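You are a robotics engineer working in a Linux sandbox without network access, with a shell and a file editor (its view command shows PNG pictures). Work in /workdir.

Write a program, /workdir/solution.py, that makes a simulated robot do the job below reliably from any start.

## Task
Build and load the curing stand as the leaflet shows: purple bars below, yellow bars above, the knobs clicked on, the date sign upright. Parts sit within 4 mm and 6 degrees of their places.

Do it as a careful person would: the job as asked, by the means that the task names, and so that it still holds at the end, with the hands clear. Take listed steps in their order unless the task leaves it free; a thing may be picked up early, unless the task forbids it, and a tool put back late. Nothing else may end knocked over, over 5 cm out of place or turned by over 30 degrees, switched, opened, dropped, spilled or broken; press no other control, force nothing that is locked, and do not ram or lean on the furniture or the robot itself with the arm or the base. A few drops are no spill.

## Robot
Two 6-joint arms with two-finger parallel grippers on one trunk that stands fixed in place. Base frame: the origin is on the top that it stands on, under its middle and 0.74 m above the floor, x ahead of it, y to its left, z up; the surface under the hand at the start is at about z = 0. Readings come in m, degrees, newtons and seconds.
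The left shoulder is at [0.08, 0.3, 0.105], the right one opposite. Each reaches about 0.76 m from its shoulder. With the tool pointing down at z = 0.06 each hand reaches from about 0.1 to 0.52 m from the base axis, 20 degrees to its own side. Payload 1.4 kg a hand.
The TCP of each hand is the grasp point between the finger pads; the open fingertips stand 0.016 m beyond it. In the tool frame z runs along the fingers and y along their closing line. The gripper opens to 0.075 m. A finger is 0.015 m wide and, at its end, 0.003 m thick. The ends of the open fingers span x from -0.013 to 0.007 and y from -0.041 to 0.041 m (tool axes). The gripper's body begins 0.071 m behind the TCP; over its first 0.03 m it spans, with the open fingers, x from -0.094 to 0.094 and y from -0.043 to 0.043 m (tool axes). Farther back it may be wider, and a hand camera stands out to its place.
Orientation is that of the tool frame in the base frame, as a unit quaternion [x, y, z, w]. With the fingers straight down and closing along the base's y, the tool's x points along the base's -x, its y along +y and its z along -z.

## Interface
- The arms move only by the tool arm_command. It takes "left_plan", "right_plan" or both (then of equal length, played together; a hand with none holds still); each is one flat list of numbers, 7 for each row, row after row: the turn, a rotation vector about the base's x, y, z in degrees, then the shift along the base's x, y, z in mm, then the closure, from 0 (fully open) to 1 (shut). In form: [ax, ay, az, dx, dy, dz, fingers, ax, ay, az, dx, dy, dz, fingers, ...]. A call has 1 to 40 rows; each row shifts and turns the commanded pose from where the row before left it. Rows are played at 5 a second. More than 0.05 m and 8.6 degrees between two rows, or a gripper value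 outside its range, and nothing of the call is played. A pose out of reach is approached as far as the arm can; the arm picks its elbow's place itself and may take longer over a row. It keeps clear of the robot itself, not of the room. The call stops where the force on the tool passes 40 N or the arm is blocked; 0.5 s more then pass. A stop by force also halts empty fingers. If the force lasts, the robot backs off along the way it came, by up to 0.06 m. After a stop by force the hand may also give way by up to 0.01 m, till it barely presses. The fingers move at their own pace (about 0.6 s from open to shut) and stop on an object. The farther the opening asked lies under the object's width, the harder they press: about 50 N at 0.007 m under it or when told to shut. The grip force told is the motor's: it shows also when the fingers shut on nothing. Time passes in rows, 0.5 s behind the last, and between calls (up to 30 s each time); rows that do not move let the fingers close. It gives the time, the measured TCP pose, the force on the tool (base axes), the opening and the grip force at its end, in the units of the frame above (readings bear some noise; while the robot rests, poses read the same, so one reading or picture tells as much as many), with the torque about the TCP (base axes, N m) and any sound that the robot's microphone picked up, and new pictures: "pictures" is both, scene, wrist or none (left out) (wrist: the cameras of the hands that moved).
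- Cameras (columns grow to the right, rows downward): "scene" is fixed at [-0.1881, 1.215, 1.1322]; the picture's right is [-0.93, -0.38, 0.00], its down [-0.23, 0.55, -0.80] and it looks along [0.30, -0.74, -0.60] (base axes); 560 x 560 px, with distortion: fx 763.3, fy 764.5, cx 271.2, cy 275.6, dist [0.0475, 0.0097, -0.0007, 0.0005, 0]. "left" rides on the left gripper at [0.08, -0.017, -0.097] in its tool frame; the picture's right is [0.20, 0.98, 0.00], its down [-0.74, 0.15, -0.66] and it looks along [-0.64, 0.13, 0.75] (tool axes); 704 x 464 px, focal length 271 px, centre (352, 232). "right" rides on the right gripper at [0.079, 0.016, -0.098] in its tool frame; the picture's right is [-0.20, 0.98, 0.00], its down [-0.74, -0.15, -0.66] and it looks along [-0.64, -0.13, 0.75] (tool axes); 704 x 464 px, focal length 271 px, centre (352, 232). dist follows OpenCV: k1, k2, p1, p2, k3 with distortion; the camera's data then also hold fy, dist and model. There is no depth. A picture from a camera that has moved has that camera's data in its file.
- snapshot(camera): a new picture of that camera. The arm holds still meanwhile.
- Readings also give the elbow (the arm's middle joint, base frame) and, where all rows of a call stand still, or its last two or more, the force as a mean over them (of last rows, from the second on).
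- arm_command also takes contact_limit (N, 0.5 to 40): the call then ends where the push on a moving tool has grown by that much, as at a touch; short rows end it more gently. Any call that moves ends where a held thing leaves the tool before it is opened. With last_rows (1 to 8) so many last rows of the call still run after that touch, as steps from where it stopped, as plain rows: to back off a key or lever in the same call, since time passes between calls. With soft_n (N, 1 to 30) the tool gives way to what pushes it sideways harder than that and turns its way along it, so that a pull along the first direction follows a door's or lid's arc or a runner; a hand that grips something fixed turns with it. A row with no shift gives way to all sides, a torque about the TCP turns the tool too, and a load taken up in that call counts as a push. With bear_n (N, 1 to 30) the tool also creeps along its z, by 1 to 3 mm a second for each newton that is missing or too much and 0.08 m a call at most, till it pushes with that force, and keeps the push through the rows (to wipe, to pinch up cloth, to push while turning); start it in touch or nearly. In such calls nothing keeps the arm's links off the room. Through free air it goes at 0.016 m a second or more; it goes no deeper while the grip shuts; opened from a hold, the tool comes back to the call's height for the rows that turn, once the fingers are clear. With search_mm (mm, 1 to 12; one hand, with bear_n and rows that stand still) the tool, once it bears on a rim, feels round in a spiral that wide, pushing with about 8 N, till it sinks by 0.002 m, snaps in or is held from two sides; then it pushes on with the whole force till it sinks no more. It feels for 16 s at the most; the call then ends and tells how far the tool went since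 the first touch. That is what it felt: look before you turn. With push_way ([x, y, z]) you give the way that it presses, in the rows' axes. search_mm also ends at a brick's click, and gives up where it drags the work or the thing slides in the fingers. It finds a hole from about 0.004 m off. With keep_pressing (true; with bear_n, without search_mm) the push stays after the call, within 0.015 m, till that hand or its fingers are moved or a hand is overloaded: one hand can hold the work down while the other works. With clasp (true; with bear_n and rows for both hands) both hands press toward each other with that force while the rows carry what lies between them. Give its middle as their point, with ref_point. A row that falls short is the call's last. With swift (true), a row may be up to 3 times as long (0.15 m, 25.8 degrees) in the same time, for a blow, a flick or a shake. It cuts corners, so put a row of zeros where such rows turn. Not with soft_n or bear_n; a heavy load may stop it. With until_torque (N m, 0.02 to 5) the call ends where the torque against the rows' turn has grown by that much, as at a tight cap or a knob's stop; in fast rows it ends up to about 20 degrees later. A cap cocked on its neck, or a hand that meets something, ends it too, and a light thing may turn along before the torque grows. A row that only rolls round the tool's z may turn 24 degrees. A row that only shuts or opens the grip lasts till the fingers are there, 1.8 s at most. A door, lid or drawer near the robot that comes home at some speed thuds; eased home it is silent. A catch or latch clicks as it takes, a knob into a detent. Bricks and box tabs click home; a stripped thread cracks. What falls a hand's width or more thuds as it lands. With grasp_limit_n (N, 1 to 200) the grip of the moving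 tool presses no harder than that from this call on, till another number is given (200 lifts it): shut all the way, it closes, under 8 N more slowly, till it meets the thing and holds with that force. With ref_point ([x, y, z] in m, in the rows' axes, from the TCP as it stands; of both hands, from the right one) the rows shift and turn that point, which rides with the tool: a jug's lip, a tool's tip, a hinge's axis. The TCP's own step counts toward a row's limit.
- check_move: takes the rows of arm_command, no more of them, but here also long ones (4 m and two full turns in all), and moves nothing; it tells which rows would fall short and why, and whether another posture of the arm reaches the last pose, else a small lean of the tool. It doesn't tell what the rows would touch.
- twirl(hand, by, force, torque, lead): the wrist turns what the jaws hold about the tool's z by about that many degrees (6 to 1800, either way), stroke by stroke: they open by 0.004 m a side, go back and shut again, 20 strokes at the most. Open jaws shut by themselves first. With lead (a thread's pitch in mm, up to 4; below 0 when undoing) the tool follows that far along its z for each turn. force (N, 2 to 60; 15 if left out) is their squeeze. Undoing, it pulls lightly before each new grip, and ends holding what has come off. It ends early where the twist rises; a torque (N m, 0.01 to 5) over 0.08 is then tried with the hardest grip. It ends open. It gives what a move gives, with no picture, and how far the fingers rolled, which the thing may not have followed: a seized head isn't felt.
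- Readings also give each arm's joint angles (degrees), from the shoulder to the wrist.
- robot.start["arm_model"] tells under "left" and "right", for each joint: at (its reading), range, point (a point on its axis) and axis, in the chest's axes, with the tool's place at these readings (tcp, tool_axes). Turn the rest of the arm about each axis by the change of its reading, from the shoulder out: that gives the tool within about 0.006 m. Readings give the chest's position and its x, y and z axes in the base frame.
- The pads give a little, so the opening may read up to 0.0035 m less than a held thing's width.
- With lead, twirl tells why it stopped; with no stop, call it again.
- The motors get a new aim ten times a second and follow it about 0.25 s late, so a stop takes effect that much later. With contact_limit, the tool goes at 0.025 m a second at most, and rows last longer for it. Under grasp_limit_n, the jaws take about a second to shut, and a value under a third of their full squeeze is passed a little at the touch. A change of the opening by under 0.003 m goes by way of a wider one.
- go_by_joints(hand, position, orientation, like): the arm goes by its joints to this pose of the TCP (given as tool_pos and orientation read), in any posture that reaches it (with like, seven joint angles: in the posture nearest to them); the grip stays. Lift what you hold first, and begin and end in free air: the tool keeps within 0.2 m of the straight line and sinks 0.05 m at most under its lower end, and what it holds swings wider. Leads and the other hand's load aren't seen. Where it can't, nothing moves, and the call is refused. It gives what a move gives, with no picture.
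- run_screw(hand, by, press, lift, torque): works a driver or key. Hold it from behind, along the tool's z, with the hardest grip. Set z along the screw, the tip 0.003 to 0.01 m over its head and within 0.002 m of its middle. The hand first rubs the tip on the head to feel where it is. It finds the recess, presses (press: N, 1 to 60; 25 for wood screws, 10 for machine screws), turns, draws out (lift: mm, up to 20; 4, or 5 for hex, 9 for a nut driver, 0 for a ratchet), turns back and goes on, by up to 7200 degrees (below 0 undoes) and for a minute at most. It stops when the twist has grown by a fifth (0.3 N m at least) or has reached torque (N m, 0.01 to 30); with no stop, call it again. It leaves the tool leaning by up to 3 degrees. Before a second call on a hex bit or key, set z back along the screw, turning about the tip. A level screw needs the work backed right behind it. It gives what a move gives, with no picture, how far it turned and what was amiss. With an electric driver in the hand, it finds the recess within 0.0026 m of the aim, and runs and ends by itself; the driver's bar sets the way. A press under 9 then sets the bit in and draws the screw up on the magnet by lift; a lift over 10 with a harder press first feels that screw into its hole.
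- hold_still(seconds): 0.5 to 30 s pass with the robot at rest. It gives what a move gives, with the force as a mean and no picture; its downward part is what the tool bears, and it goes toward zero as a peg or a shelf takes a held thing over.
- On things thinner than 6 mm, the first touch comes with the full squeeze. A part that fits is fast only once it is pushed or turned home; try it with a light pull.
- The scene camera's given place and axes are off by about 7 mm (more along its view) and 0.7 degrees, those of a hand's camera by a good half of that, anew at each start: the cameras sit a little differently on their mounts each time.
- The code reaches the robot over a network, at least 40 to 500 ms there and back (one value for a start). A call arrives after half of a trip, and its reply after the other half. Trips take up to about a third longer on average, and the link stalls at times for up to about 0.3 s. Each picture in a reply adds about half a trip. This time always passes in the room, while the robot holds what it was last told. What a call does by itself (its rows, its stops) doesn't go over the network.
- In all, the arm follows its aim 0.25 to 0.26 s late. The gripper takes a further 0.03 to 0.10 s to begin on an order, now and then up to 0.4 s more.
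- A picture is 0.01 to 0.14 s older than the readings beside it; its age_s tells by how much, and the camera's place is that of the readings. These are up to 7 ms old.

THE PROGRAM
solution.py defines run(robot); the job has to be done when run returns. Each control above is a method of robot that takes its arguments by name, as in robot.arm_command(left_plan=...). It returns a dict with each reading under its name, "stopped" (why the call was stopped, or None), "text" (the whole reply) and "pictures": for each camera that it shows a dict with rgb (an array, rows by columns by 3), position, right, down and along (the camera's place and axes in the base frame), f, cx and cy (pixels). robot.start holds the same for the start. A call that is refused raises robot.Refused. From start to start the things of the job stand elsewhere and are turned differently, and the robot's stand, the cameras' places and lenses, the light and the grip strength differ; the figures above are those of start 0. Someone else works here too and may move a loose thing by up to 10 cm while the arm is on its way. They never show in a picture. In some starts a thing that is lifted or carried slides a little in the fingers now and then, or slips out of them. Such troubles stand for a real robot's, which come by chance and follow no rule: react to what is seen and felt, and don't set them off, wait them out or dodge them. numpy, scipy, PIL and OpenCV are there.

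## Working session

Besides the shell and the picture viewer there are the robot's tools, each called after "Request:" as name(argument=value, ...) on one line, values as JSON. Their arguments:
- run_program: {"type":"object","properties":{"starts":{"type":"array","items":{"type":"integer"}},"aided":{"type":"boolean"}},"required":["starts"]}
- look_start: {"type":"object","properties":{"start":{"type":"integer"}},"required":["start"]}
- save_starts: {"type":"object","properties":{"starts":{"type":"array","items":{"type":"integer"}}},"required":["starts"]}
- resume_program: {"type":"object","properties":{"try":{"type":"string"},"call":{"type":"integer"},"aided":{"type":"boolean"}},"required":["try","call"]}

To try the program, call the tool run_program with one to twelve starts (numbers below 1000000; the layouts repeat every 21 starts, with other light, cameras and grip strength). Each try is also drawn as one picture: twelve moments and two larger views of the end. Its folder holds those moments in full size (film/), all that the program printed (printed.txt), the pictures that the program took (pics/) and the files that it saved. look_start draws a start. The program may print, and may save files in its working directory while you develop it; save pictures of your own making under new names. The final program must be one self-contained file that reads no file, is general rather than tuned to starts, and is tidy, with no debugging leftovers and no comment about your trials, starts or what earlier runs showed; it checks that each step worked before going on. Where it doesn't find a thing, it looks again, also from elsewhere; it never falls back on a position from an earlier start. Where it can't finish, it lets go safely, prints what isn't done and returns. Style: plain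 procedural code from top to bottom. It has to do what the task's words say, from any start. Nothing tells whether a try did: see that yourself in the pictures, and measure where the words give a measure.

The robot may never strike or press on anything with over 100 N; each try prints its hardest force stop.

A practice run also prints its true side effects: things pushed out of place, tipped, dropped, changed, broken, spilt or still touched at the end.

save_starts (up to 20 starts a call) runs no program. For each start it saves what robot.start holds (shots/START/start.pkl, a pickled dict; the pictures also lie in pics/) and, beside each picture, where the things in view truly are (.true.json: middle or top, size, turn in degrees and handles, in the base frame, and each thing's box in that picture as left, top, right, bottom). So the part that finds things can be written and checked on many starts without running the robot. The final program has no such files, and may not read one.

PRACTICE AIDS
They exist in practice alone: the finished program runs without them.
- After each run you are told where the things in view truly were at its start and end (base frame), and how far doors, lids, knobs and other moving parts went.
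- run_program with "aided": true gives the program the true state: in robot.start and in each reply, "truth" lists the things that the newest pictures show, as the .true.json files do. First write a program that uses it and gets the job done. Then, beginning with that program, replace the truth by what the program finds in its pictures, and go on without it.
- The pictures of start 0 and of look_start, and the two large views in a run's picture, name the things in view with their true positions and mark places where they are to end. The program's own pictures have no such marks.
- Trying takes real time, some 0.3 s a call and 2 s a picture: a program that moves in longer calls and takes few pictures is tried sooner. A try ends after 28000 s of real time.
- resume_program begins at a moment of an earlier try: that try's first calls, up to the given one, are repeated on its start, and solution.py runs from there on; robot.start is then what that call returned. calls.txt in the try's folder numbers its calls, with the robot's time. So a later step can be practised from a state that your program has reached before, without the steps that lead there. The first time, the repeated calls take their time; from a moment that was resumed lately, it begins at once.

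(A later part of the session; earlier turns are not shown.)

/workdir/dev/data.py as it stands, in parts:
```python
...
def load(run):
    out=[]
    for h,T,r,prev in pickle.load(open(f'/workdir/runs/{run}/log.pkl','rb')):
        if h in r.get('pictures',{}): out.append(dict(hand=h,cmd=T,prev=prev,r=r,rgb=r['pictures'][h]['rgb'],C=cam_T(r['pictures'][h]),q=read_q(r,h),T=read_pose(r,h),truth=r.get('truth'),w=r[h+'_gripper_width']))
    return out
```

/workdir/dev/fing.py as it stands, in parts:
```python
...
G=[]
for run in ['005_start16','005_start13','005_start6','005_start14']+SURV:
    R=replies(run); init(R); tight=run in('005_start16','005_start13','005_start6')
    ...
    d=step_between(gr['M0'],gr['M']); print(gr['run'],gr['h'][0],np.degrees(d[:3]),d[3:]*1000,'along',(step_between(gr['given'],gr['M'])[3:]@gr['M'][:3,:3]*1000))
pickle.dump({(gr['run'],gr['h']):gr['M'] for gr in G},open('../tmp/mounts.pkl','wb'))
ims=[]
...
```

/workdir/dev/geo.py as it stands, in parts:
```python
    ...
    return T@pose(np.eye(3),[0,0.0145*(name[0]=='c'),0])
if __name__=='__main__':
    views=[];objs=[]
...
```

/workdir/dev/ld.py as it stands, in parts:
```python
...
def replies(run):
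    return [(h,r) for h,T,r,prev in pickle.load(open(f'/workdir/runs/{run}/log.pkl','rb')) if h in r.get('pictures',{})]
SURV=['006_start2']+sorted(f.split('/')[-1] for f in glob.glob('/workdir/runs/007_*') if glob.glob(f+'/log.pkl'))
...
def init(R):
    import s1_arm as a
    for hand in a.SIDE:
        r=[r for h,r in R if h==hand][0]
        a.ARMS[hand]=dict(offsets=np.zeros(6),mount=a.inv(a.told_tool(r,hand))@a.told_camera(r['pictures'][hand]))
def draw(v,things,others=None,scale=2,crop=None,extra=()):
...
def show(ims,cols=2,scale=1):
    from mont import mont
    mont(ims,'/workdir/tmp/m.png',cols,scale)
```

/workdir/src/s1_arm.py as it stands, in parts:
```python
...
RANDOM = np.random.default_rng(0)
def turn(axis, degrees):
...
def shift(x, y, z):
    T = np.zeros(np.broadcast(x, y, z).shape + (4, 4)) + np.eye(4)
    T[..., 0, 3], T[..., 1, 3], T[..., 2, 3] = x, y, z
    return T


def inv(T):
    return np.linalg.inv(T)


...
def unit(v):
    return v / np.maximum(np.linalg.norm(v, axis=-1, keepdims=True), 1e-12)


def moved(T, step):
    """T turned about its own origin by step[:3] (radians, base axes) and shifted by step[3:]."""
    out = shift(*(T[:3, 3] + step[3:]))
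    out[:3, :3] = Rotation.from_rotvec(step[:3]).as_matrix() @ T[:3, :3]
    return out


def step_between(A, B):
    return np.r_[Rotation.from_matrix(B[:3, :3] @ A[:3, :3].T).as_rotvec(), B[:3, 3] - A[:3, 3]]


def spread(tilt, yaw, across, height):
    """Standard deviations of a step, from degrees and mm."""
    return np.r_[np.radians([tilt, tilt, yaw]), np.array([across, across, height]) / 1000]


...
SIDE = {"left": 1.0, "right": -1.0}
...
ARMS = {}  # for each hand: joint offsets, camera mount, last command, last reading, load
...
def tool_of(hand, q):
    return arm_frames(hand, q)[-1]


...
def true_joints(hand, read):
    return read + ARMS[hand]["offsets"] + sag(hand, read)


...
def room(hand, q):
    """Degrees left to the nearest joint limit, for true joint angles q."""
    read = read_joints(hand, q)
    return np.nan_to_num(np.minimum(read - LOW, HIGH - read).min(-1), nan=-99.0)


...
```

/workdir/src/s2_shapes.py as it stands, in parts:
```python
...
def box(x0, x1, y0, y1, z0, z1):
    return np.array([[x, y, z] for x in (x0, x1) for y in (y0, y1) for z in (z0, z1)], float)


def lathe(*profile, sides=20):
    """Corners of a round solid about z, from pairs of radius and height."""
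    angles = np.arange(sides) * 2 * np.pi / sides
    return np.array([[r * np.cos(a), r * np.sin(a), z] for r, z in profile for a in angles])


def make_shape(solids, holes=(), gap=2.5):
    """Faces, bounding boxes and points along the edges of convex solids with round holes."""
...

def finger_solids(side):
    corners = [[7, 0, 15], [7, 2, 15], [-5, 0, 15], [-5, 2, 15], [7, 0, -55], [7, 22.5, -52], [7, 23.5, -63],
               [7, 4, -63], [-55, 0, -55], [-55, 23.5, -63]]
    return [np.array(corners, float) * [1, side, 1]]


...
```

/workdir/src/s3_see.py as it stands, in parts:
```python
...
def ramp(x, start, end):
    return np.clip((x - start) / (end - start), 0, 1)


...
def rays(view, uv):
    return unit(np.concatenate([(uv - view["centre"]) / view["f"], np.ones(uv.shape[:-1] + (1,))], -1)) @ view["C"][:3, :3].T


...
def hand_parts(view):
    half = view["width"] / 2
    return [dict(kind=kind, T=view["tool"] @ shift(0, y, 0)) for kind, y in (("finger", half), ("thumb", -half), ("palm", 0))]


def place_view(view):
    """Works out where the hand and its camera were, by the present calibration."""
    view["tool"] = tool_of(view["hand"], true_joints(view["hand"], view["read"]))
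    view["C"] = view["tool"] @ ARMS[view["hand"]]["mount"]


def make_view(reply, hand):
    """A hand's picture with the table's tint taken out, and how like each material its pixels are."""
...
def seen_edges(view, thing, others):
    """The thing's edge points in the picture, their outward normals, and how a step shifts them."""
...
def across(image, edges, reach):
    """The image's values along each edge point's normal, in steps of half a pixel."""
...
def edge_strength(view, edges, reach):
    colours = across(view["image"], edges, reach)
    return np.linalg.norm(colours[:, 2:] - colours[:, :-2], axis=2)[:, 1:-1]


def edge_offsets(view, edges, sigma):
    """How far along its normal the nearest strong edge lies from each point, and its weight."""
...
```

```bash
cd /workdir/src && python - <<'E'
s=open('s2_shapes.py').read()
s=s[:s.index('def finger_solids')]+'''def finger_solids(side, apart=0.0):
    cuts = [box(back, 7, side * (apart + inner), side * (apart + outer), z, z)[::2] for z, back, inner, outer in
            ((13.2, -2.6, -1.0, 1.8), (6, -11.4, -0.8, 3.1), (-13, -28, 0, 6.5), (-50, -58, 1.6, 22), (-62, -62, 2, 23.5))]
    return [np.vstack(pair) for pair in zip(cuts, cuts[1:])]


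def frame_solids(feet, block, floor, top):
    """A slatted frame, long along x, with four pockets; the heights are those of its levels."""
    solids = []
    for s in (1, -1):
        solids += [box(s * 108, s * 136, -55, 55, feet, block), box(-108, 108, s * 28.3, s * 51.5, feet, floor),
                   box(-108, 108, s * 47, s * 51.5, floor, top)]
        for a, b in ((-101, -86), (-58, -38), (-10, 10), (38, 58), (86, 101)):
            solids.append(np.vstack([box(a, b, s * 28.3, s * 47, floor, top - 3), box(a + 3, b - 3, s * 31.3, s * 47, top, top)]))
    return solids


def slot_solids(y):
    """The walls of a slot for the sign, with its middle at y."""
    return [box(-33, 33, y - 7.4, y - 2.9, 8, 26), box(-33, 33, y + 2.9, y + 7.4, 8, 26),
            box(-33, -30.5, y - 2.9, y + 2.9, 8, 26), box(30.5, 33, y - 2.9, y + 2.9, 8, 26)]


CORNERS = [(122, 41), (-122, 41), (122, -41), (-122, -41)]
BAR = make_shape([box(-44.5, 44.5, -12.5, 12.5, -30, 30)])
SHAPES = {
    "finger": make_shape(finger_solids(1)),
    "thumb": make_shape(finger_solids(-1)),
    "jaws": make_shape(finger_solids(1, 37.5)[:3] + finger_solids(-1, 37.5)[:3]),
    "palm": make_shape([box(-94, 8, -62, 62, -100, -61)]),
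    "base": make_shape(frame_solids(2, 19, 19, 25.5) + slot_solids(-76.2) + [box(-39.5, 39.5, -84, -51.5, 0, 8)],
                       [(x, y, 19, 6.3) for x, y in CORNERS]),
    "deck": make_shape(frame_solids(0, 11.5, 11.5, 18), [(x, y, 11.5, 5.8) for x, y in CORNERS]),
    "purple": BAR,
    "yellow": BAR,
    "post": make_shape([lathe((10, 16), (10, 102)), lathe((5, 102), (5, 122), (3, 126)), lathe((4, 0), (6, 3), (6, 16))]),
    "knob": make_shape([lathe((11.5, 0), (11.5, 11), (10.6, 15.4), (8.1, 19.1), (4.4, 21.6), (0.5, 22.5))]),
    "sign": make_shape([box(-30, 30, -2, 2, 0, 45)]),
    "holder": make_shape(slot_solids(0) + [box(-39.5, 39.5, -16, 16, 0, 8)]),
    "rack": make_shape([box(-95, 95, -20, 20, 0, 22)]),
}
MATERIAL = {"purple": "purple", "knob": "red", "sign": "dark", "jaws": None}
'''
open('s2_shapes.py','w').write(s)
E
cat >> s3_see.py <<'E'


def likeness(view, kind):
    return view["like"][MATERIAL.get(kind, "warm")]


def edges_in(views, thing, others):
    for view in views:
        edges = seen_edges(view, thing, list(others) + (hand_parts(view) if thing["kind"] != "jaws" else []))
        if len(edges["uv"]) >= 5:
            yield view, edges


def search_pose(views, thing, sigma, others):
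    """Tries many poses round the thing's and keeps the one whose edges lie best on the pictures'."""
    tables, J = [], []
    for view, edges in edges_in(views, thing, others):
        strength = edge_strength(view, edges, 30)
        table = strength / (strength + 15) * np.where(edges["outline"], 1.0, 0.5)[:, None]
        if thing["kind"] != "jaws":
            like = across(likeness(view, thing["kind"]), edges, 30)
            table += 0.7 * (like[:, :-4] - like[:, 4:]) * edges["outline"][:, None]
        tables.append(table.astype(np.float32))
        J.append(edges["J"] * sigma)
    if not tables:
        return
    some = slice(None, None, 1 + sum(map(len, J)) // 700)
    table, J = np.vstack(tables)[some], np.vstack(J)[some]
    best, size = np.zeros((1, 6)), np.sqrt((J**2).sum(1).mean())
    for scale in (1.3, 0.6, 0.3, 0.15, 0.07):
        blurred = cv2.GaussianBlur(table, (0, 1), max(1.0, 0.4 * scale * size))
        tries = np.vstack([best, best[RANDOM.integers(len(best), size=500)] + scale * RANDOM.normal(size=(500, 6))])
        columns = np.clip(np.rint(2 * tries @ J.T + 60), 0, 120).astype(int)
        score = 120 * blurred[np.arange(len(J)), columns].mean(1) - 0.5 * (tries**2).sum(1)
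        best = tries[np.argsort(-score)[:5]]
    thing["T"] = moved(thing["T"], best[0] * sigma)


def edge_terms(view, edges, sigma):
    """Normal equations for the step that brings the edges onto the picture's."""
    offset, weight = edge_offsets(view, edges, sigma)
    weight = weight * min(1, 150 / len(weight)) / (0.6 * sigma) ** 2
    return edges["J"].T @ (edges["J"] * weight[:, None]), edges["J"].T @ (weight * offset)


def agreement(views, thing, others):
    """How well the pictures bear out the thing's outline and colour (0 to 1), and how much of it they show."""
    marks = [np.zeros(0)]
    for view, edges in edges_in(views, thing, others):
        mark = ramp(edge_offsets(view, edges, 2.2)[1], 0.05, 0.4)
        if thing["kind"] != "jaws":
            mark = mark * ramp(across(likeness(view, thing["kind"]), edges, 3)[:, :6].max(1), 0.05, 0.4)
        marks.append(mark[edges["outline"]])
    marks = np.concatenate(marks)
    return marks.sum() / (len(marks) + 2), len(marks)


def fit(views, thing, sigma, others=(), search=True):
    """Moves the thing, by about sigma at most, onto its edges in the views; gives the agreement."""
    first = thing["T"]
    if search:
        search_pose(views, thing, sigma, others)
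    for width in (2.0, 1.5, 1.0, 0.8):
        H, g = np.diag(1 / sigma**2), step_between(thing["T"], first) / sigma**2
        for view, edges in edges_in(views, thing, others):
            terms = edge_terms(view, edges, width)
            H, g = H + terms[0], g + terms[1]
        thing["T"] = moved(thing["T"], np.linalg.solve(H, g))
    thing["doubt"] = np.sqrt(np.diag(np.linalg.inv(H)))
    thing["match"], thing["shown"] = agreement(views, thing, others)
    return thing["match"]
E
cat > s4_cal.py <<'E'
from s3_see import *


# ---------------------------------------------------------------- calibration

CALIBRATION_SIGMA = np.r_[0.7, 0.4, 0.5, 2.5, 2.5, 2.5, spread(0.15, 0.15, 0.5, 0.5)]
PLAY = spread(0.12, 0.12, 0.5, 0.5)


def calibrate_mount(hand, views):
    """Finds the camera's true place on the hand from the outline of the open fingers."""
    views = [dict(view, C=np.eye(4)) for view in views if view["hand"] == hand and view["width"] > 0.07]
    tries = [dict(kind="jaws", T=inv(ARMS[hand]["mount"])) for _ in range(4)]
    best = max(tries, key=lambda jaws: fit(views, jaws, spread(0.2, 0.2, 3, 4.5)))
    fit(views, best, spread(0.2, 0.2, 2, 2), search=False)
    ARMS[hand]["mount"] = inv(best["T"])
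    return best["match"]


def camera_jacobian(view):
    """How the view's camera moves with the 24 calibration values, twelve for each arm."""
    hand, J = view["hand"], np.zeros((6, 24))
    k = 12 * list(SIDE).index(hand)
    nudged = tool_of(hand, true_joints(hand, view["read"]) + 0.01 * np.eye(6)) @ ARMS[hand]["mount"]
    J[:, k:k + 6] = np.array([step_between(view["C"], C) for C in nudged]).T / 0.01
    J[:3, k + 6:k + 9] = J[3:, k + 9:k + 12] = view["tool"][:3, :3]
    return J


def adjust_arms(step, views):
    for hand, values in zip(SIDE, step.reshape(2, 12)):
        arm = ARMS[hand]
        arm["offsets"], arm["mount"] = arm["offsets"] + values[:6], moved(arm["mount"], values[6:])
        arm["adjusted"] = arm["adjusted"] + values
    for view in views:
        place_view(view)


def calibration_prior():
    weight = np.tile(CALIBRATION_SIGMA, 2) ** -2.0
    return np.diag(weight), -weight * np.concatenate([ARMS[hand]["adjusted"] for hand in SIDE])


def match_features(views):
    """Pairs of views with the pixels that show the same spots."""
    sift, features, pairs = cv2.SIFT_create(2000, contrastThreshold=0.012, enable_precise_upscale=True), [], []
    for view in views:
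        grey = np.clip(view["image"].mean(2), 0, 255).astype(np.uint8)
        keys, codes = sift.detectAndCompute(grey, view["open"].astype(np.uint8))
        if len(keys) > 10:
            features.append((view, np.array([key.pt for key in keys]), np.sqrt(codes / codes.sum(1, keepdims=True))))
    for k, (a, uv_a, codes_a) in enumerate(features):
        for b, uv_b, codes_b in features[:k]:
            similar = codes_a @ codes_b.T
            two = np.partition(similar, -2, axis=1)[:, -2:]
            nearest = similar.argmax(1)
            clear = (1 - two[:, 1] < 0.68 * (1 - two[:, 0])) & (similar.argmax(0)[nearest] == np.arange(len(nearest)))
            if clear.sum() >= 8 and np.linalg.norm(a["C"][:3, 3] - b["C"][:3, 3]) > 0.03:
                pairs.append((a, b, uv_a[clear], uv_b[nearest[clear]]))
    return pairs


def calibrate_by_features(views):
    """Sets the joint offsets so that the sight lines to the same spot meet."""
    pairs = match_features(views)
    for sigma in np.radians([6, 6, 4, 4, 3, 2, 2, 1.5, 1, 1, 0.7, 0.5, 0.4, 0.3, 0.3, 0.3]):
        H, g = calibration_prior()
        for view in views:
            view["J"] = camera_jacobian(view)
        for a, b, uv_a, uv_b in pairs:
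            ray_a, ray_b, line = rays(a, uv_a), rays(b, uv_b), b["C"][:3, 3] - a["C"][:3, 3]
            side_a, side_b, normal = np.cross(ray_b, line), np.cross(line, ray_a), np.cross(ray_a, ray_b)
            size = np.sqrt((side_a**2).sum(1) + (side_b**2).sum(1)) + 1e-9
            miss = normal @ line / size
            J = (np.c_[np.cross(ray_a, side_a), -normal] @ a["J"] + np.c_[np.cross(ray_b, side_b), normal] @ b["J"]) / size[:, None]
            ahead = np.arccos(ray_b @ unit(line)) - np.arccos(ray_a @ unit(line)) > -2 * sigma
            weight = ahead / (1 + (miss / sigma) ** 2) ** 2
            weight = weight * min(1, 8 / (weight.sum() + 1e-9)) / sigma**2
            H, g = H + J.T @ (J * weight[:, None]), g - J.T @ (weight * miss)
        adjust_arms(np.linalg.solve(H, g), views)


def calibrate_by_things(views, things):
    """Refines the calibration and the places of things on the table together, on their edges."""
    for width in (2.5, 2.0, 1.5, 1.2, 1.0):
        size = 24 + 3 * len(things) + 6 * len(views)
        H, g = np.zeros((size, size)), np.zeros(size)
        H[:24, :24], g[:24] = calibration_prior()
        H[24:, 24:] = np.diag(np.r_[np.tile([0.05, 0.005, 0.005], len(things)), np.tile(PLAY, len(views))] ** -2.0)
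        for v, view in enumerate(views):
            camera = np.zeros((6, size))
            camera[:, :24], camera[:, size - 6 * v - 6:size - 6 * v] = camera_jacobian(view), np.eye(6)
            for k, thing in enumerate(things):
                for _, edges in edges_in([view], thing, things):
                    lever = thing["T"][:3, 3] - view["C"][:3, 3]
                    J = -np.vstack([camera[:3], camera[3:] + np.cross(camera[:3].T, lever).T])
                    J[2:5, 24 + 3 * k:27 + 3 * k] += np.eye(3)
                    terms = edge_terms(view, edges, width)
                    H, g = H + J.T @ terms[0] @ J, g + J.T @ terms[1]
        step = np.linalg.solve(H, g)
        adjust_arms(step[:24], views)
        for k, thing in enumerate(things):
            thing["T"] = moved(thing["T"], np.r_[0, 0, step[24 + 3 * k:27 + 3 * k], 0])
E
cd ../dev; sed -i 's/dict(offsets=np.zeros(6),/dict(offsets=np.zeros(6),adjusted=np.zeros(12),/' ld.py; cat >> ld.py <<'E'
KIND={'curing stand base':'base','slatted deck':'deck','corner post':'post','new lavender soap bar':'purple','new calendula soap bar':'yellow','date sign':'sign','post knob':'knob'}
def truth_things(R):
    import s1_arm as a
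    out={}
    for h,r in R:
        for t in r.get('truth') or []:
            k=KIND[t['name']]; c=t['centre']
            z={'purple':.03,'yellow':.03,'post':.006,'sign':.008}.get(k,0)
            out[(k,round(c[0],2),round(c[1],2))]=dict(kind=k,T=a.shift(c[0],c[1],z)@a.turn(2,t['yaw'])@a.shift(0,0.0145*(k=='base'),0))
    return list(out.values())
E
cat > t_cal.py <<'E'
from ld import *
from s4_cal import *
import time
Ms=pickle.load(open('../tmp/mounts.pkl','rb'))
for run in SURV:
    R=replies(run)[:16]; init(R); t0=time.time()
    V=[make_view(r,h) for h,r in R]; out=run[4:]
    for h in SIDE:
        m=calibrate_mount(h,V); out+=f" m{m:.2f} {step_between(Ms[run,h],ARMS[h]['mount'])[3:]*1000}"
    for v in V: place_view(v)
    t1=time.time(); calibrate_by_features(V); t2=time.time()
    print(out,'t %.1f %.1f'%(t1-t0,t2-t1)); print('   ',[ARMS[h]['offsets'] for h in SIDE])
    TT=[t for t in truth_things(R) if t['kind'] in('base','deck','purple','yellow')]; T0=[t['T'] for t in TT]
    for t in TT: fit(V,t,spread(.01,2,3,.01),TT)
    e=np.array([step_between(a,t['T']) for a,t in zip(T0,TT)]); print('    err',np.abs(e[:,3:5]).max(0)*1000,'match',np.array([t['match'] for t in TT]))
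    t3=time.time(); calibrate_by_things(V,TT); t4=time.time()
    e=np.array([step_between(a,t['T']) for a,t in zip(T0,TT)]); print('    err',np.abs(e[:,3:5]).max(0)*1000,'match',np.array([agreement(V,t,TT)[0] for t in TT]),'t %.1f %.1f'%(t3-t2,t4-t3))
    print('   ',[ARMS[h]['offsets'] for h in SIDE])
    pickle.dump(dict(ARMS),open(f'../runs/{run}/arms.pkl','wb'))
E
OMP_NUM_THREADS=1 python t_cal.py
```

```text
start2 m0.62 [-1.29  0.08 -0.79] m0.61 [-0.34 -0.13 -0.29] t 1.7 2.7
    [array([ 0.41, -0.14, -0.37, -1.5 ,  0.2 , -2.09]), array([-0.39,  0.21, -0.61, -0.54,  0.23,  4.54])]
    err [6.21 2.29] match [0.82 0.72 0.69 0.67 0.81 0.57 0.85 0.6  0.89 0.83]
    err [6.64 3.84] match [0.78 0.72 0.72 0.78 0.76 0.6  0.71 0.67 0.72 0.83] t 2.9 1.7
    [array([ 0.1 , -0.01, -1.3 , -1.12,  0.21, -2.  ]), array([-0.59,  0.15, -1.44, -0.13,  0.29,  4.29])]
start21 m0.65 [-3.36 -0.68  8.73] m0.67 [ 0.52 -0.06  0.01] t 1.6 2.7
    [array([ 0.75,  0.01, -0.39, -3.16,  2.07, -3.06]), array([ 0.87, -0.08, -0.78, -2.62,  3.18,  2.95])]
    err [11.76  4.98] match [0.58 0.57 0.46 0.61 0.48 0.6  0.64 0.67 0.59 0.74]
    err [12.29  5.39] match [0.59 0.68 0.49 0.65 0.52 0.67 0.63 0.77 0.77 0.79] t 2.8 1.7
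    [array([ 1.22, -0.08, -1.29, -2.43,  2.69, -2.5 ]), array([ 0.82, -0.01, -1.53, -2.18,  3.16,  2.68])]
start22 m0.66 [-0.1  -0.12 -0.07] m0.63 [-0.08 -0.94  0.18] t 1.5 2.2
    [array([-1.86,  0.23,  0.2 ,  2.65,  0.7 ,  0.89]), array([ 2.24, -0.02, -0.57, -2.15,  0.25,  2.43])]
    err [10.07 10.37] match [0.75 0.46 0.67 0.66 0.38 0.32 0.77 0.41 0.52 0.71]
    err [15.57 10.47] match [0.75 0.47 0.56 0.64 0.41 0.39 0.76 0.4  0.49 0.72] t 3.1 1.8
    [array([-2.07,  0.07, -0.32,  2.98,  0.71,  0.73]), array([ 1.8 , -0.07, -1.3 , -1.72,  0.11,  2.35])]
start24 m0.63 [-2.11  1.99  5.48] m0.63 [ 0.01 -0.66  0.24] t 1.5 2.1
    [array([-1.35,  0.56, -0.29,  1.41,  2.37, -3.34]), array([ 2.02,  0.1 , -0.69, -3.19,  0.03, -0.14])]
    err [10.45 13.86] match [0.62 0.45 0.24 0.25 0.5  0.33 0.33 0.54 0.65 0.7 ]
    err [12.15 13.64] match [0.65 0.52 0.2  0.24 0.48 0.29 0.43 0.67 0.69 0.71] t 2.8 1.8
    [array([-1.46,  0.44, -0.76,  1.65,  2.42, -3.36]), array([ 1.8 ,  0.2 , -1.71, -2.46,  0.17, -0.19])]
start25 m0.56 [ 4.7  -4.37 -4.5 ] m0.64 [-0.43 -0.02 -0.93] t 1.5 2.1
    [array([-2.48,  0.29,  0.85,  1.15, -2.74,  0.69]), array([ 1.88, -0.45, -1.12, -2.29,  0.45, -3.21])]
    err [9.33 9.13] match [0.65 0.57 0.38 0.41 0.29 0.17 0.62 0.62 0.48 0.61]
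    err [ 7.06 10.79] match [0.57 0.6  0.33 0.37 0.27 0.19 0.66 0.72 0.58 0.69] t 2.8 1.7
    [array([-2.69,  0.29,  0.82,  0.94, -2.93,  0.59]), array([ 1.58, -0.08, -2.13, -1.93,  0.37, -3.53])]
start26 m0.62 [-0.25  0.31  0.13] m0.63 [4.22 3.3  2.67] t 1.4 2.3
    [array([-0.55,  0.11, -0.13,  1.95, -0.23,  1.51]), array([ 1.06,  0.06, -0.74,  1.01,  1.47, -1.58])]
    err [12.57  3.39] match [0.85 0.76 0.7  0.65 0.56 0.47 0.91 0.86 0.68 0.93]
    err [7.51 2.8 ] match [0.76 0.76 0.69 0.62 0.52 0.54 0.81 0.89 0.77 0.9 ] t 2.9 1.8
    [array([-0.57,  0.15, -1.08,  2.31, -0.16,  1.31]), array([ 0.51, -0.16, -1.  ,  1.1 ,  1.22, -1.8 ])]
start29 m0.63 [-3.93  2.22  6.54] m0.63 [0.39 0.32 0.17] t 1.5 2.1
    [array([-1.14,  0.15, -0.49,  2.74, -0.21, -2.56]), array([ 2.03, -0.21, -0.9 , -0.21,  2.42,  0.27])]
    err [12.64 10.49] match [0.82 0.71 0.34 0.46 0.27 0.39 0.65 0.81 0.85 0.72]
    err [ 9.09 12.96] match [0.72 0.78 0.37 0.41 0.25 0.37 0.68 0.8  0.78 0.76] t 2.6 1.7
    [array([-1.34, -0.12, -0.7 ,  2.74, -0.11, -2.36]), array([ 1.7 , -0.15, -1.22, -0.33,  2.19, -0.2 ])]
start32 m0.66 [-0.08  0.42  0.13] m0.63 [-0.72  1.23  0.92] t 1.4 2.2
    [array([ 0.54, -0.1 , -0.69, -1.95,  0.73,  1.52]), array([-0.8 , -0.17, -0.16, -0.96, -0.36, -0.75])]
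    err [9.38 4.59] match [0.78 0.8  0.54 0.72 0.63 0.62 0.66 0.68 0.64 0.58]
    err [13.21  3.79] match [0.79 0.79 0.55 0.73 0.71 0.58 0.75 0.88 0.94 0.7 ] t 2.2 1.4
    [array([ 0.58,  0.07, -1.6 , -1.68,  0.69,  1.71]), array([-1.9 ,  0.01, -1.21, -0.12, -0.91, -1.44])]
```

```bash
cd /workdir/dev; cat > t_ov.py <<'E'
from ld import *
from s4_cal import *
run=[r for r in SURV if r.endswith('t'+sys.argv[1])][0]
R=replies(run)[:16]; ARMS.update(pickle.load(open(f'../runs/{run}/arms.pkl','rb')))
TT=truth_things(R); ims=[]
for k in sys.argv[2:]:
    v=make_view(R[int(k)][1],R[int(k)][0]); P=hand_parts(v)
    ims.append(draw(v,TT+P[:2],TT+P,1.3))
show(ims)
print({(t['name'],tuple(t['size'])) for r in SURV for t in replies(r)[3][1]['truth'] if 'bar' in t['name']})
E
python t_ov.py 24 0 4 12 13
```

```text
{('new calendula soap bar', (0.089, 0.025, 0.06)), ('new lavender soap bar', (0.089, 0.025, 0.06))}
```

View /workdir/tmp/m.png

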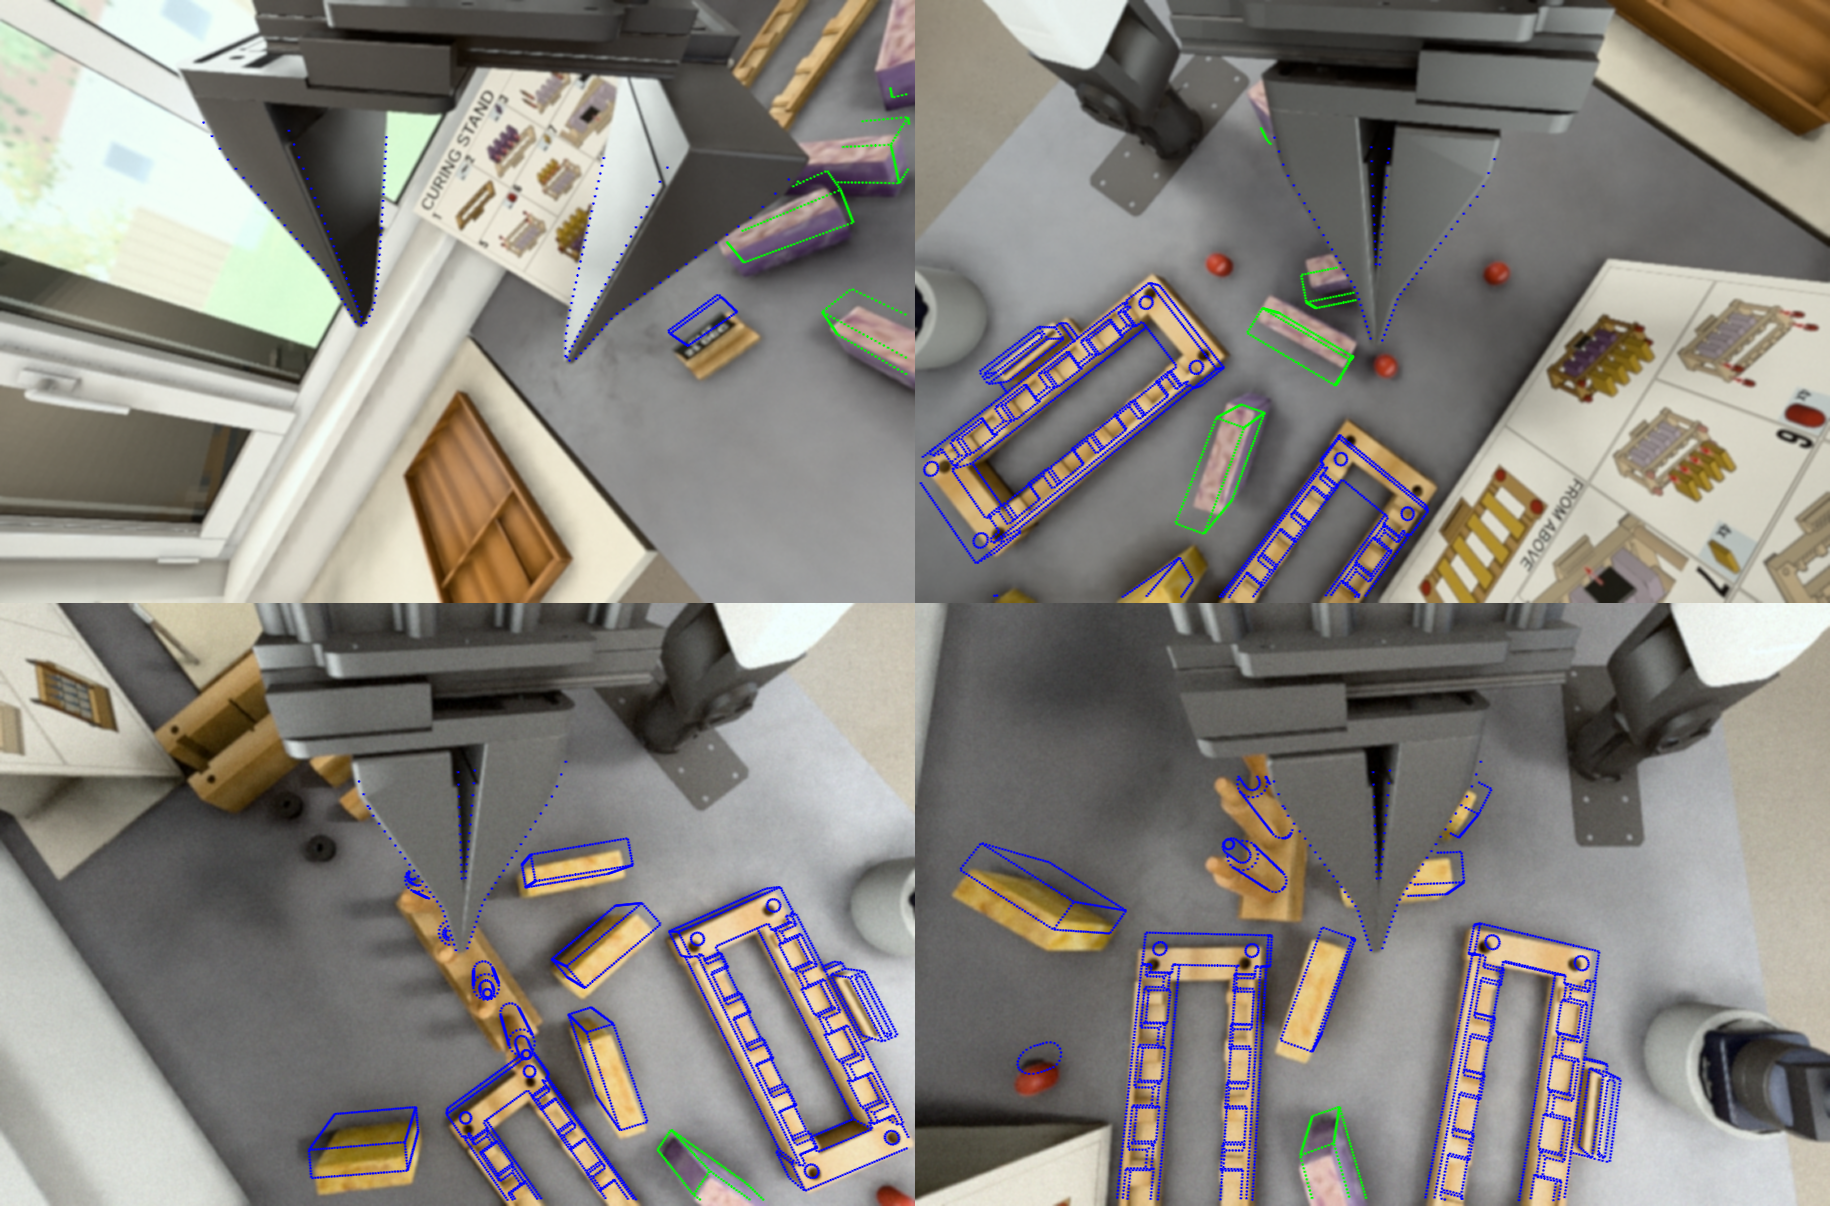

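```bash
cd /workdir/dev; cat > ref.py <<'E'
from ld import *
from s4_cal import *
Ms=pickle.load(open('../tmp/mounts.pkl','rb'))
def refcal(V,TT):
    for width in (14,12,10,8,8,6,6,5,4,3,2,2,1.5,1.2,1,1):
        H,g=calibration_prior(); es=[]
        for view in V:
            Hv=np.zeros((6,6)); gv=np.zeros(6)
            for t in TT:
                for _,e in edges_in([view],t,TT):
                    if width>2.5:
                        e={k:a[e['outline']] for k,a in e.items()}
                        if len(e['uv'])<3: continue
                        like=across(likeness(view,t['kind']),e,30); G=np.maximum(like[:,:-4]-like[:,4:],0); s=np.arange(-30,30.1,.5)
                        j=(G*np.exp(-.5*(s/width)**2)).argmax(1); off=s[j]; w=G[np.arange(len(j)),j]/(1+(off/width)**2)**2/width**2*min(1,50/len(j))
                        a,b=e['J'].T@(e['J']*w[:,None]),e['J'].T@(w*off)
                    else: a,b=edge_terms(view,e,width)
                    c=np.eye(6); J=-np.vstack([c[:3],c[3:]+np.cross(c[:3].T,t['T'][:3,3]-view['C'][:3,3]).T])
                    Hv+=J.T@a@J; gv+=J.T@b
            K=np.linalg.inv(Hv+np.diag(PLAY**-2)); J=camera_jacobian(view); view['slack']=K@gv
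            H+=J.T@(Hv-Hv@K@Hv)@J; g+=J.T@(gv-Hv@K@gv)
        adjust_arms(np.linalg.solve(H,g),V)
if __name__=='__main__':
  for run in SURV:
    R=replies(run)[:16]; init(R)
    for h in SIDE: ARMS[h]['mount']=Ms[run,h]
    V=[make_view(r,h) for h,r in R]
    calibrate_by_features(V); print(run[4:],'feat',*[ARMS[h]['offsets'] for h in SIDE])
    TT=[t for t in truth_things(R) if t['kind'] in('base','deck','purple','yellow','knob')]
    refcal(V,TT); print('         ref',*[ARMS[h]['offsets'] for h in SIDE]); print('      mount',*[np.r_[np.degrees(ARMS[h]['adjusted'][6:9]),ARMS[h]['adjusted'][9:]*1000] for h in SIDE],'match %.2f'%np.mean([agreement(V,t,TT)[0] for t in TT]))
    pickle.dump(dict(ARMS),open(f'../runs/{run}/arms.pkl','wb')); pickle.dump(dict(ARMS),open(f'../runs/{run}/ref.pkl','wb'))
E
OMP_NUM_THREADS=1 python ref.py; python t_ov.py 24 0 4 12 13
```

```text
start2 feat [ 0.42 -0.13 -0.48 -1.37  0.22 -2.14] [-0.36  0.19 -0.54 -0.63  0.18  4.56]
         ref [ 0.1  -0.96 -0.78 -0.65  0.17 -2.26] [-0.55 -0.36 -1.49  0.4  -0.09  4.02]
      mount [ 0.14  0.2   0.04 -0.45 -0.13 -0.27] [ 0.03  0.3  -0.06 -0.58  0.3  -0.73] match 0.64
start21 feat [ 0.82  0.27  0.5  -4.1   2.43 -2.97] [ 0.91 -0.03 -0.97 -2.59  3.14  2.9 ]
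         ref [ 2.39 -0.77  0.85 -3.63  2.68 -1.56] [ 1.11 -1.49 -0.65 -1.37  2.81  2.84]
      mount [ 0.   -0.07  0.08 -0.51 -0.35 -0.16] [-0.09 -0.17  0.06  0.16 -0.24 -0.05] match 0.49
start22 feat [-1.8   0.2   0.18  2.71  0.72  0.93] [ 2.28 -0.05 -0.51 -2.18  0.25  2.15]
         ref [-1.    0.87 -0.91  1.92  0.38  0.02] [ 0.04 -0.68 -1.33 -1.06  0.22  1.78]
      mount [-0.17  0.23  0.08  0.91 -0.52  0.23] [ 0.11 -0.11 -0.03 -0.04  0.16 -0.36] match 0.45
start24 feat [-1.3   0.45  0.56  0.55  2.44 -3.78] [ 1.98  0.12 -0.9  -3.07  0.02 -0.46]
         ref [ 0.25  0.32  0.01 -0.03  1.71 -3.78] [ 0.91 -1.88 -0.32 -1.94  0.33  0.21]
      mount [-0.14  0.2   0.02 -0.03 -0.03  0.12] [-0.09 -0.13  0.05 -0.45 -0.3  -0.18] match 0.46
start25 feat [-3.12  0.28  0.49  1.57 -3.42  0.06] [ 1.85 -0.38 -1.23 -2.03  0.36 -3.07]
         ref [-1.96  0.8   0.65 -0.03 -3.59  0.37] [ 1.67 -0.93 -0.8  -2.02  0.87 -1.51]
      mount [ 0.01  0.21 -0.02 -0.05  0.12  0.16] [-0.27 -0.01  0.04  0.05 -0.25 -0.15] match 0.42
start26 feat [-0.46  0.12 -0.29  2.09 -0.28  1.43] [ 0.85 -0.04 -0.87  1.29  1.37 -1.77]
         ref [-1.44  0.59 -0.42  1.09 -0.63  0.21] [ 0.31 -0.61 -0.38  0.42  1.32 -1.45]
      mount [-0.04  0.22 -0.04  0.23  0.19 -0.04] [-0.14  0.24 -0.06  0.06  0.31 -0.22] match 0.46
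start29 feat [-1.05  0.01  0.64  1.57 -0.11 -2.42] [ 2.05 -0.33 -1.09 -0.1   2.46  0.3 ]
         ref [-0.18  0.92  0.23  0.25 -0.5  -2.58] [ 1.44 -0.76 -0.31 -0.78  2.83  1.05]
      mount [ 0.04 -0.07 -0.    0.18  0.04  0.16] [ 0.09  0.06 -0.12 -0.22  0.6  -0.43] match 0.49
start32 feat [ 0.57 -0.2  -0.6  -2.07  0.7   1.41] [-0.8   0.06 -0.32 -0.88 -0.27 -0.27]
         ref [-0.27 -0.53 -1.14 -1.09  0.38  0.95] [ 0.07 -0.44 -1.16 -0.07 -0.25 -0.23]
      mount [ 0.01  0.07 -0.04  0.38  0.16 -0.  ] [ 0.08  0.13 -0.05  0.28  0.32 -0.21] match 0.52
{('new calendula soap bar', (0.089, 0.025, 0.06)), ('new lavender soap bar', (0.089, 0.025, 0.06))}
```

View /workdir/tmp/m.png

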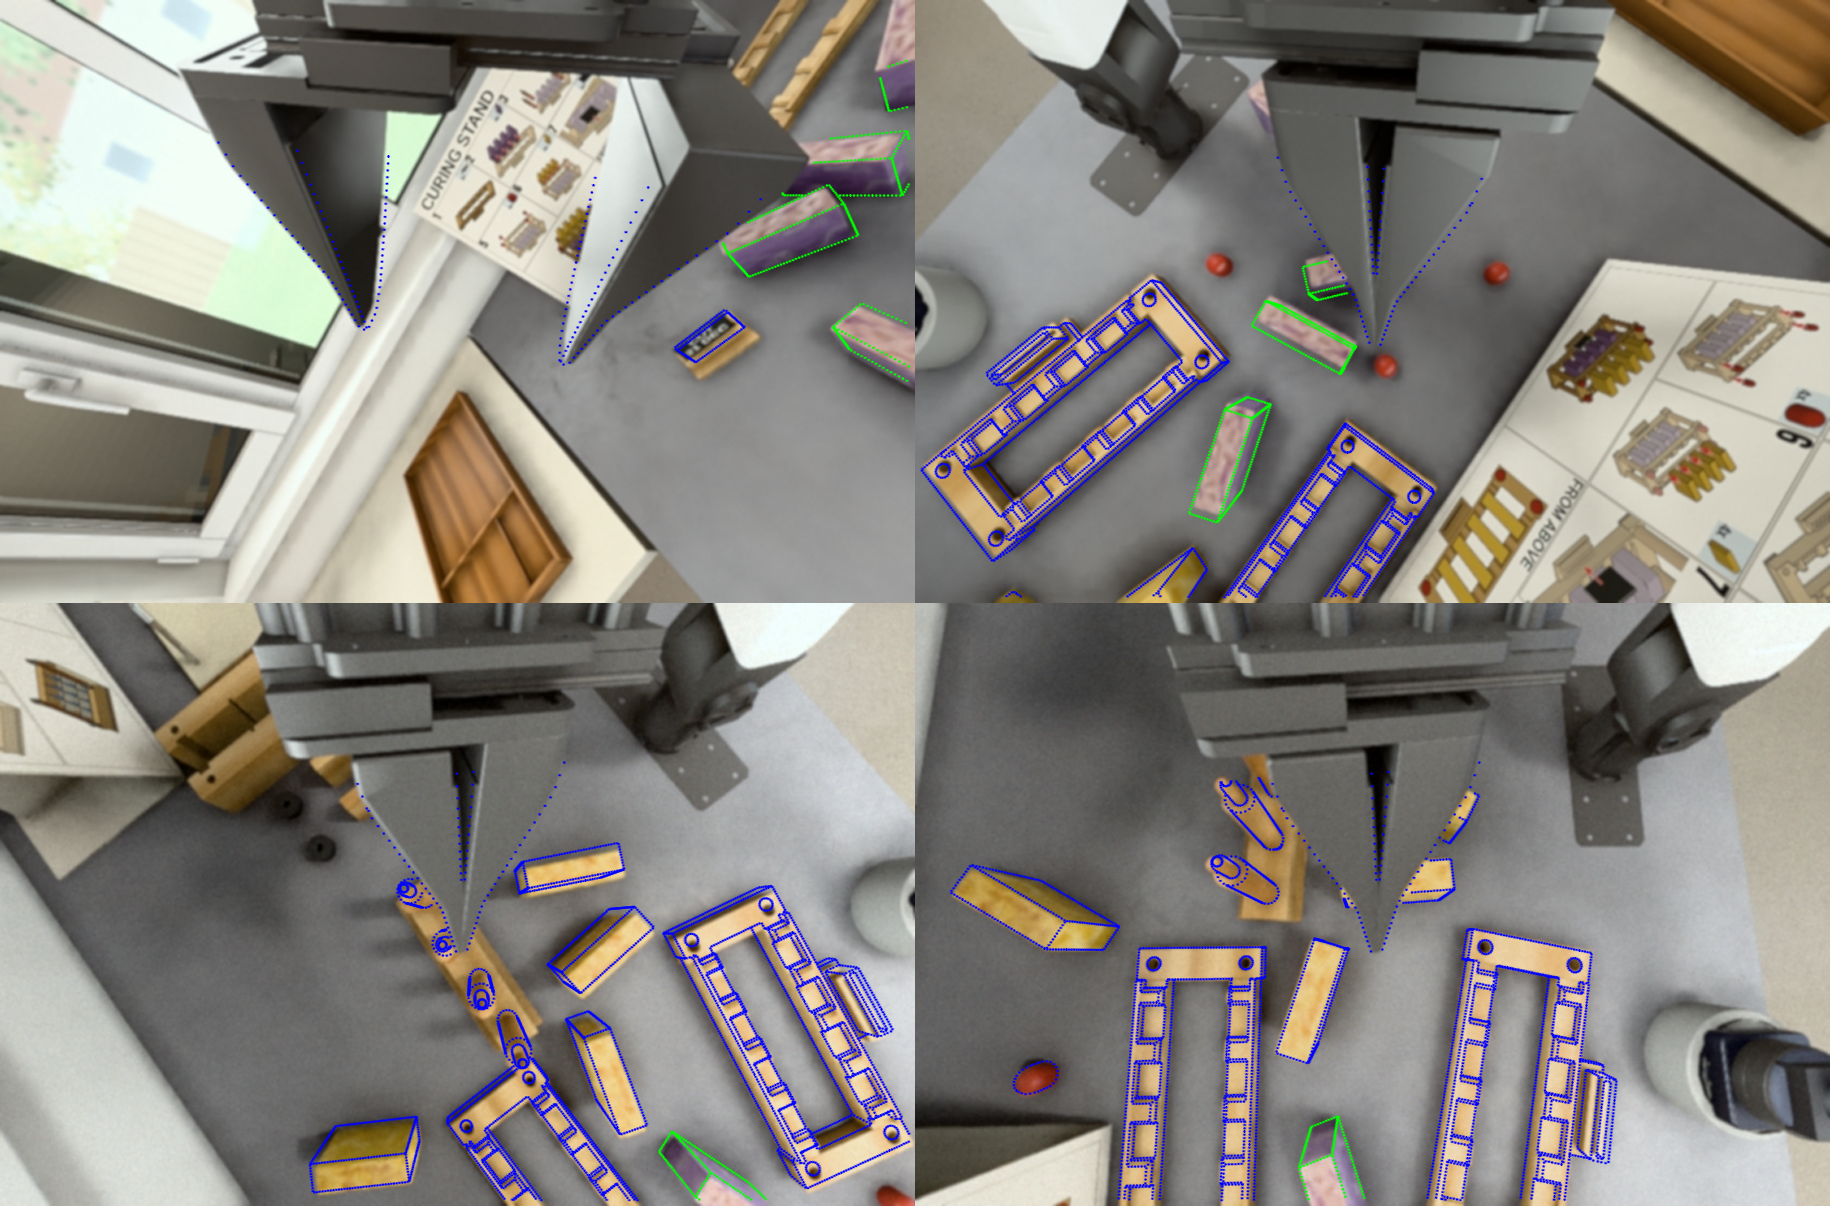

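```bash
cd /workdir/src && python - <<'E'
s=open('s2_shapes.py').read()
s=s.replace('''def frame_solids(''','''def jaw_outline(apart):
    """Both fingers, with only the edges that stand out against the room."""
    shape = make_shape(finger_solids(1, apart) + finger_solids(-1, apart), gap=1.5)
    points = shape["points"] * 1000
    use = (points[:, Z] > -45) & ((apart > 0) | ((points[:, X] > 6) & (np.abs(points[:, Y]) > 1.7)))
    return dict(shape, sharp=np.zeros(use.sum(), bool), **{key: shape[key][use] for key in ("points", "tangents", "normals")})


def frame_solids(''')
s=s.replace('''    "jaws": make_shape(finger_solids(1, 37.5)[:3] + finger_solids(-1, 37.5)[:3]),
''','''    "jaws": jaw_outline(37.5),
    "shut jaws": jaw_outline(0),
''').replace(', "jaws": None}','}')
open('s2_shapes.py','w').write(s)
s=open('s3_see.py').read()
s=s.replace('''        edges = seen_edges(view, thing, list(others) + (hand_parts(view) if thing["kind"] != "jaws" else []))
''','''        if thing["kind"] == "jaws":
            edges = seen_edges(view, thing if view["width"] > 0.07 else dict(thing, kind="shut jaws"), [])
        else:
            edges = seen_edges(view, thing, list(others) + hand_parts(view))
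''')
open('s3_see.py','w').write(s)
s=open('s4_cal.py').read()
s=s.replace(''' and view["width"] > 0.07]''',''' and not 0.002 < view["width"] < 0.07]''').replace("of the open fingers","of the open and shut fingers")
open('s4_cal.py','w').write(s)
E
cd ../dev; cat > t_mount.py <<'E'
from ld import *
from s4_cal import *
Ms=pickle.load(open('../tmp/mounts.pkl','rb')); new={}
for run in ['005_start16','005_start13','005_start6']+SURV:
    R=replies(run); R=R[:16] if run in SURV else R[::3]; init(R)
    V=[make_view(r,h) for h,r in R]; out=run[4:]
    for h in SIDE:
        M0=ARMS[h]['mount']; res=[]
        for k in range(2): ARMS[h]['mount']=M0; m=calibrate_mount(h,V); res.append(ARMS[h]['mount'])
        out+=f" m{m:.2f} {step_between(Ms[run,h],res[0])[3:]*1000} rep {np.linalg.norm(res[0][:3,3]-res[1][:3,3])*1000:.1f} rot {np.degrees(step_between(M0,res[0])[:3])}"; new[run,h]=res[0]
    print(out)
pickle.dump(new,open('../tmp/mounts2.pkl','wb'))
E
OMP_NUM_THREADS=1 python t_mount.py; python - <<'E'
import pickle
for s in (0,3,4): 
    a=pickle.load(open(f'/workdir/shots/{s}/start.pkl','rb')); print(a['chest position'],[a['arm_model'][h]['joints'][0] if 'joints' in a['arm_model'][h] else str(a['arm_model'][h])[:200] for h in('left','right')])
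E
```

```text
start16 m0.97 [-0.55 -0.43  0.87] rep 0.0 rot [-0.23  0.14 -0.22] m0.99 [ 0.48  0.09 -0.97] rep 0.0 rot [ 0.16 -0.05 -0.14]
start13 m0.99 [-0.5   0.78  0.65] rep 0.0 rot [-0.66 -0.03  0.19] m0.99 [-0.07 -0.15 -0.08] rep 0.0 rot [ 0.25  0.36 -0.1 ]
start6 m0.98 [-0.4   0.41  0.08] rep 0.0 rot [0.12 0.05 0.38] m0.97 [ 0.82  0.34 -1.87] rep 0.1 rot [-0.05 -0.08 -0.01]
start2 m0.89 [-0.33  0.41  0.88] rep 0.1 rot [-0.32 -0.46  0.71] m0.93 [-0.61  0.07  0.06] rep 0.0 rot [ 0.08  0.17 -0.1 ]
start21 m0.98 [-3.69 -0.87  9.01] rep 0.0 rot [-0.49  0.24  0.24] m0.97 [0.36 0.45 0.49] rep 0.0 rot [ 0.03 -0.42  0.58]
start22 m0.95 [ 0.02 -0.05  0.23] rep 0.0 rot [-0.32  0.1   0.24] m0.92 [ 0.25 -0.67 -0.6 ] rep 0.0 rot [ 0.05  0.06 -0.24]
start24 m0.93 [-2.39  1.27  5.71] rep 0.0 rot [0.12 0.24 0.07] m0.92 [-0.09  0.09  0.05] rep 0.0 rot [ 0.32  0.04 -0.12]
start25 m0.95 [-4.08  2.69  7.82] rep 0.0 rot [0.44 0.17 0.23] m0.96 [-0.54  0.15 -0.32] rep 0.0 rot [-0.08  0.33  0.32]
start26 m0.92 [-0.3   0.42  0.47] rep 0.0 rot [0.22 0.32 0.09] m0.93 [3.98 4.11 2.79] rep 0.0 rot [ 0.11 -0.39 -0.05]
start29 m0.94 [-4.15  1.8   6.87] rep 0.0 rot [ 0.23  0.35 -0.24] m0.97 [0.3  0.21 0.52] rep 0.0 rot [ 0.33 -0.17  0.01]
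start32 m0.93 [0.12 0.63 0.76] rep 0.0 rot [ 0.03 -0.04  0.18] m0.97 [-0.8   1.04  1.43] rep 0.0 rot [-0.02  0.21  0.13]
[0.0001, -0.0001, 0.1051] ["{'at': [0.41, 25.41, 0.0, 73.75, 82.47, 89.68, 0.65], 'range': [[-148.0, 173.0], [-88.0, 118.0], [0.0, 0.0], [2.0, 175.0], [-88.0, 88.0], [2.0, 178.0], [-118.0, 118.0]], 'point': [[0.06, 0.3, -0.0409]", "{'at': [-46.71, 4.37, 0.0, 99.36, 75.96, 90.57, -46.49], 'range': [[-148.0, 173.0], [-88.0, 118.0], [0.0, 0.0], [2.0, 175.0], [-88.0, 88.0], [2.0, 178.0], [-118.0, 118.0]], 'point': [[0.06, -0.3, -0.0"]
[-0.0001, -0.0, 0.1049] ["{'at': [0.48, 25.28, 0.0, 74.4, 80.97, 89.69, 0.58], 'range': [[-148.0, 173.0], [-88.0, 118.0], [0.0, 0.0], [2.0, 175.0], [-88.0, 88.0], [2.0, 178.0], [-118.0, 118.0]], 'point': [[0.06, 0.3, -0.0409],", "{'at': [0.49, 4.72, 0.0, 99.49, 77.22, 89.66, 0.65], 'range': [[-148.0, 173.0], [-88.0, 118.0], [0.0, 0.0], [2.0, 175.0], [-88.0, 88.0], [2.0, 178.0], [-118.0, 118.0]], 'point': [[0.06, -0.3, -0.0409]"]
[0.0, -0.0001, 0.105] ["{'at': [-62.1, 21.66, 0.0, 80.01, 78.07, 90.38, -61.98], 'range': [[-148.0, 173.0], [-88.0, 118.0], [0.0, 0.0], [2.0, 175.0], [-88.0, 88.0], [2.0, 178.0], [-118.0, 118.0]], 'point': [[0.06, 0.3, -0.04", "{'at': [0.4, 26.02, 0.0, 72.47, 82.9, 89.69, 0.62], 'range': [[-148.0, 173.0], [-88.0, 118.0], [0.0, 0.0], [2.0, 175.0], [-88.0, 88.0], [2.0, 178.0], [-118.0, 118.0]], 'point': [[0.06, -0.3, -0.0409],"]
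```

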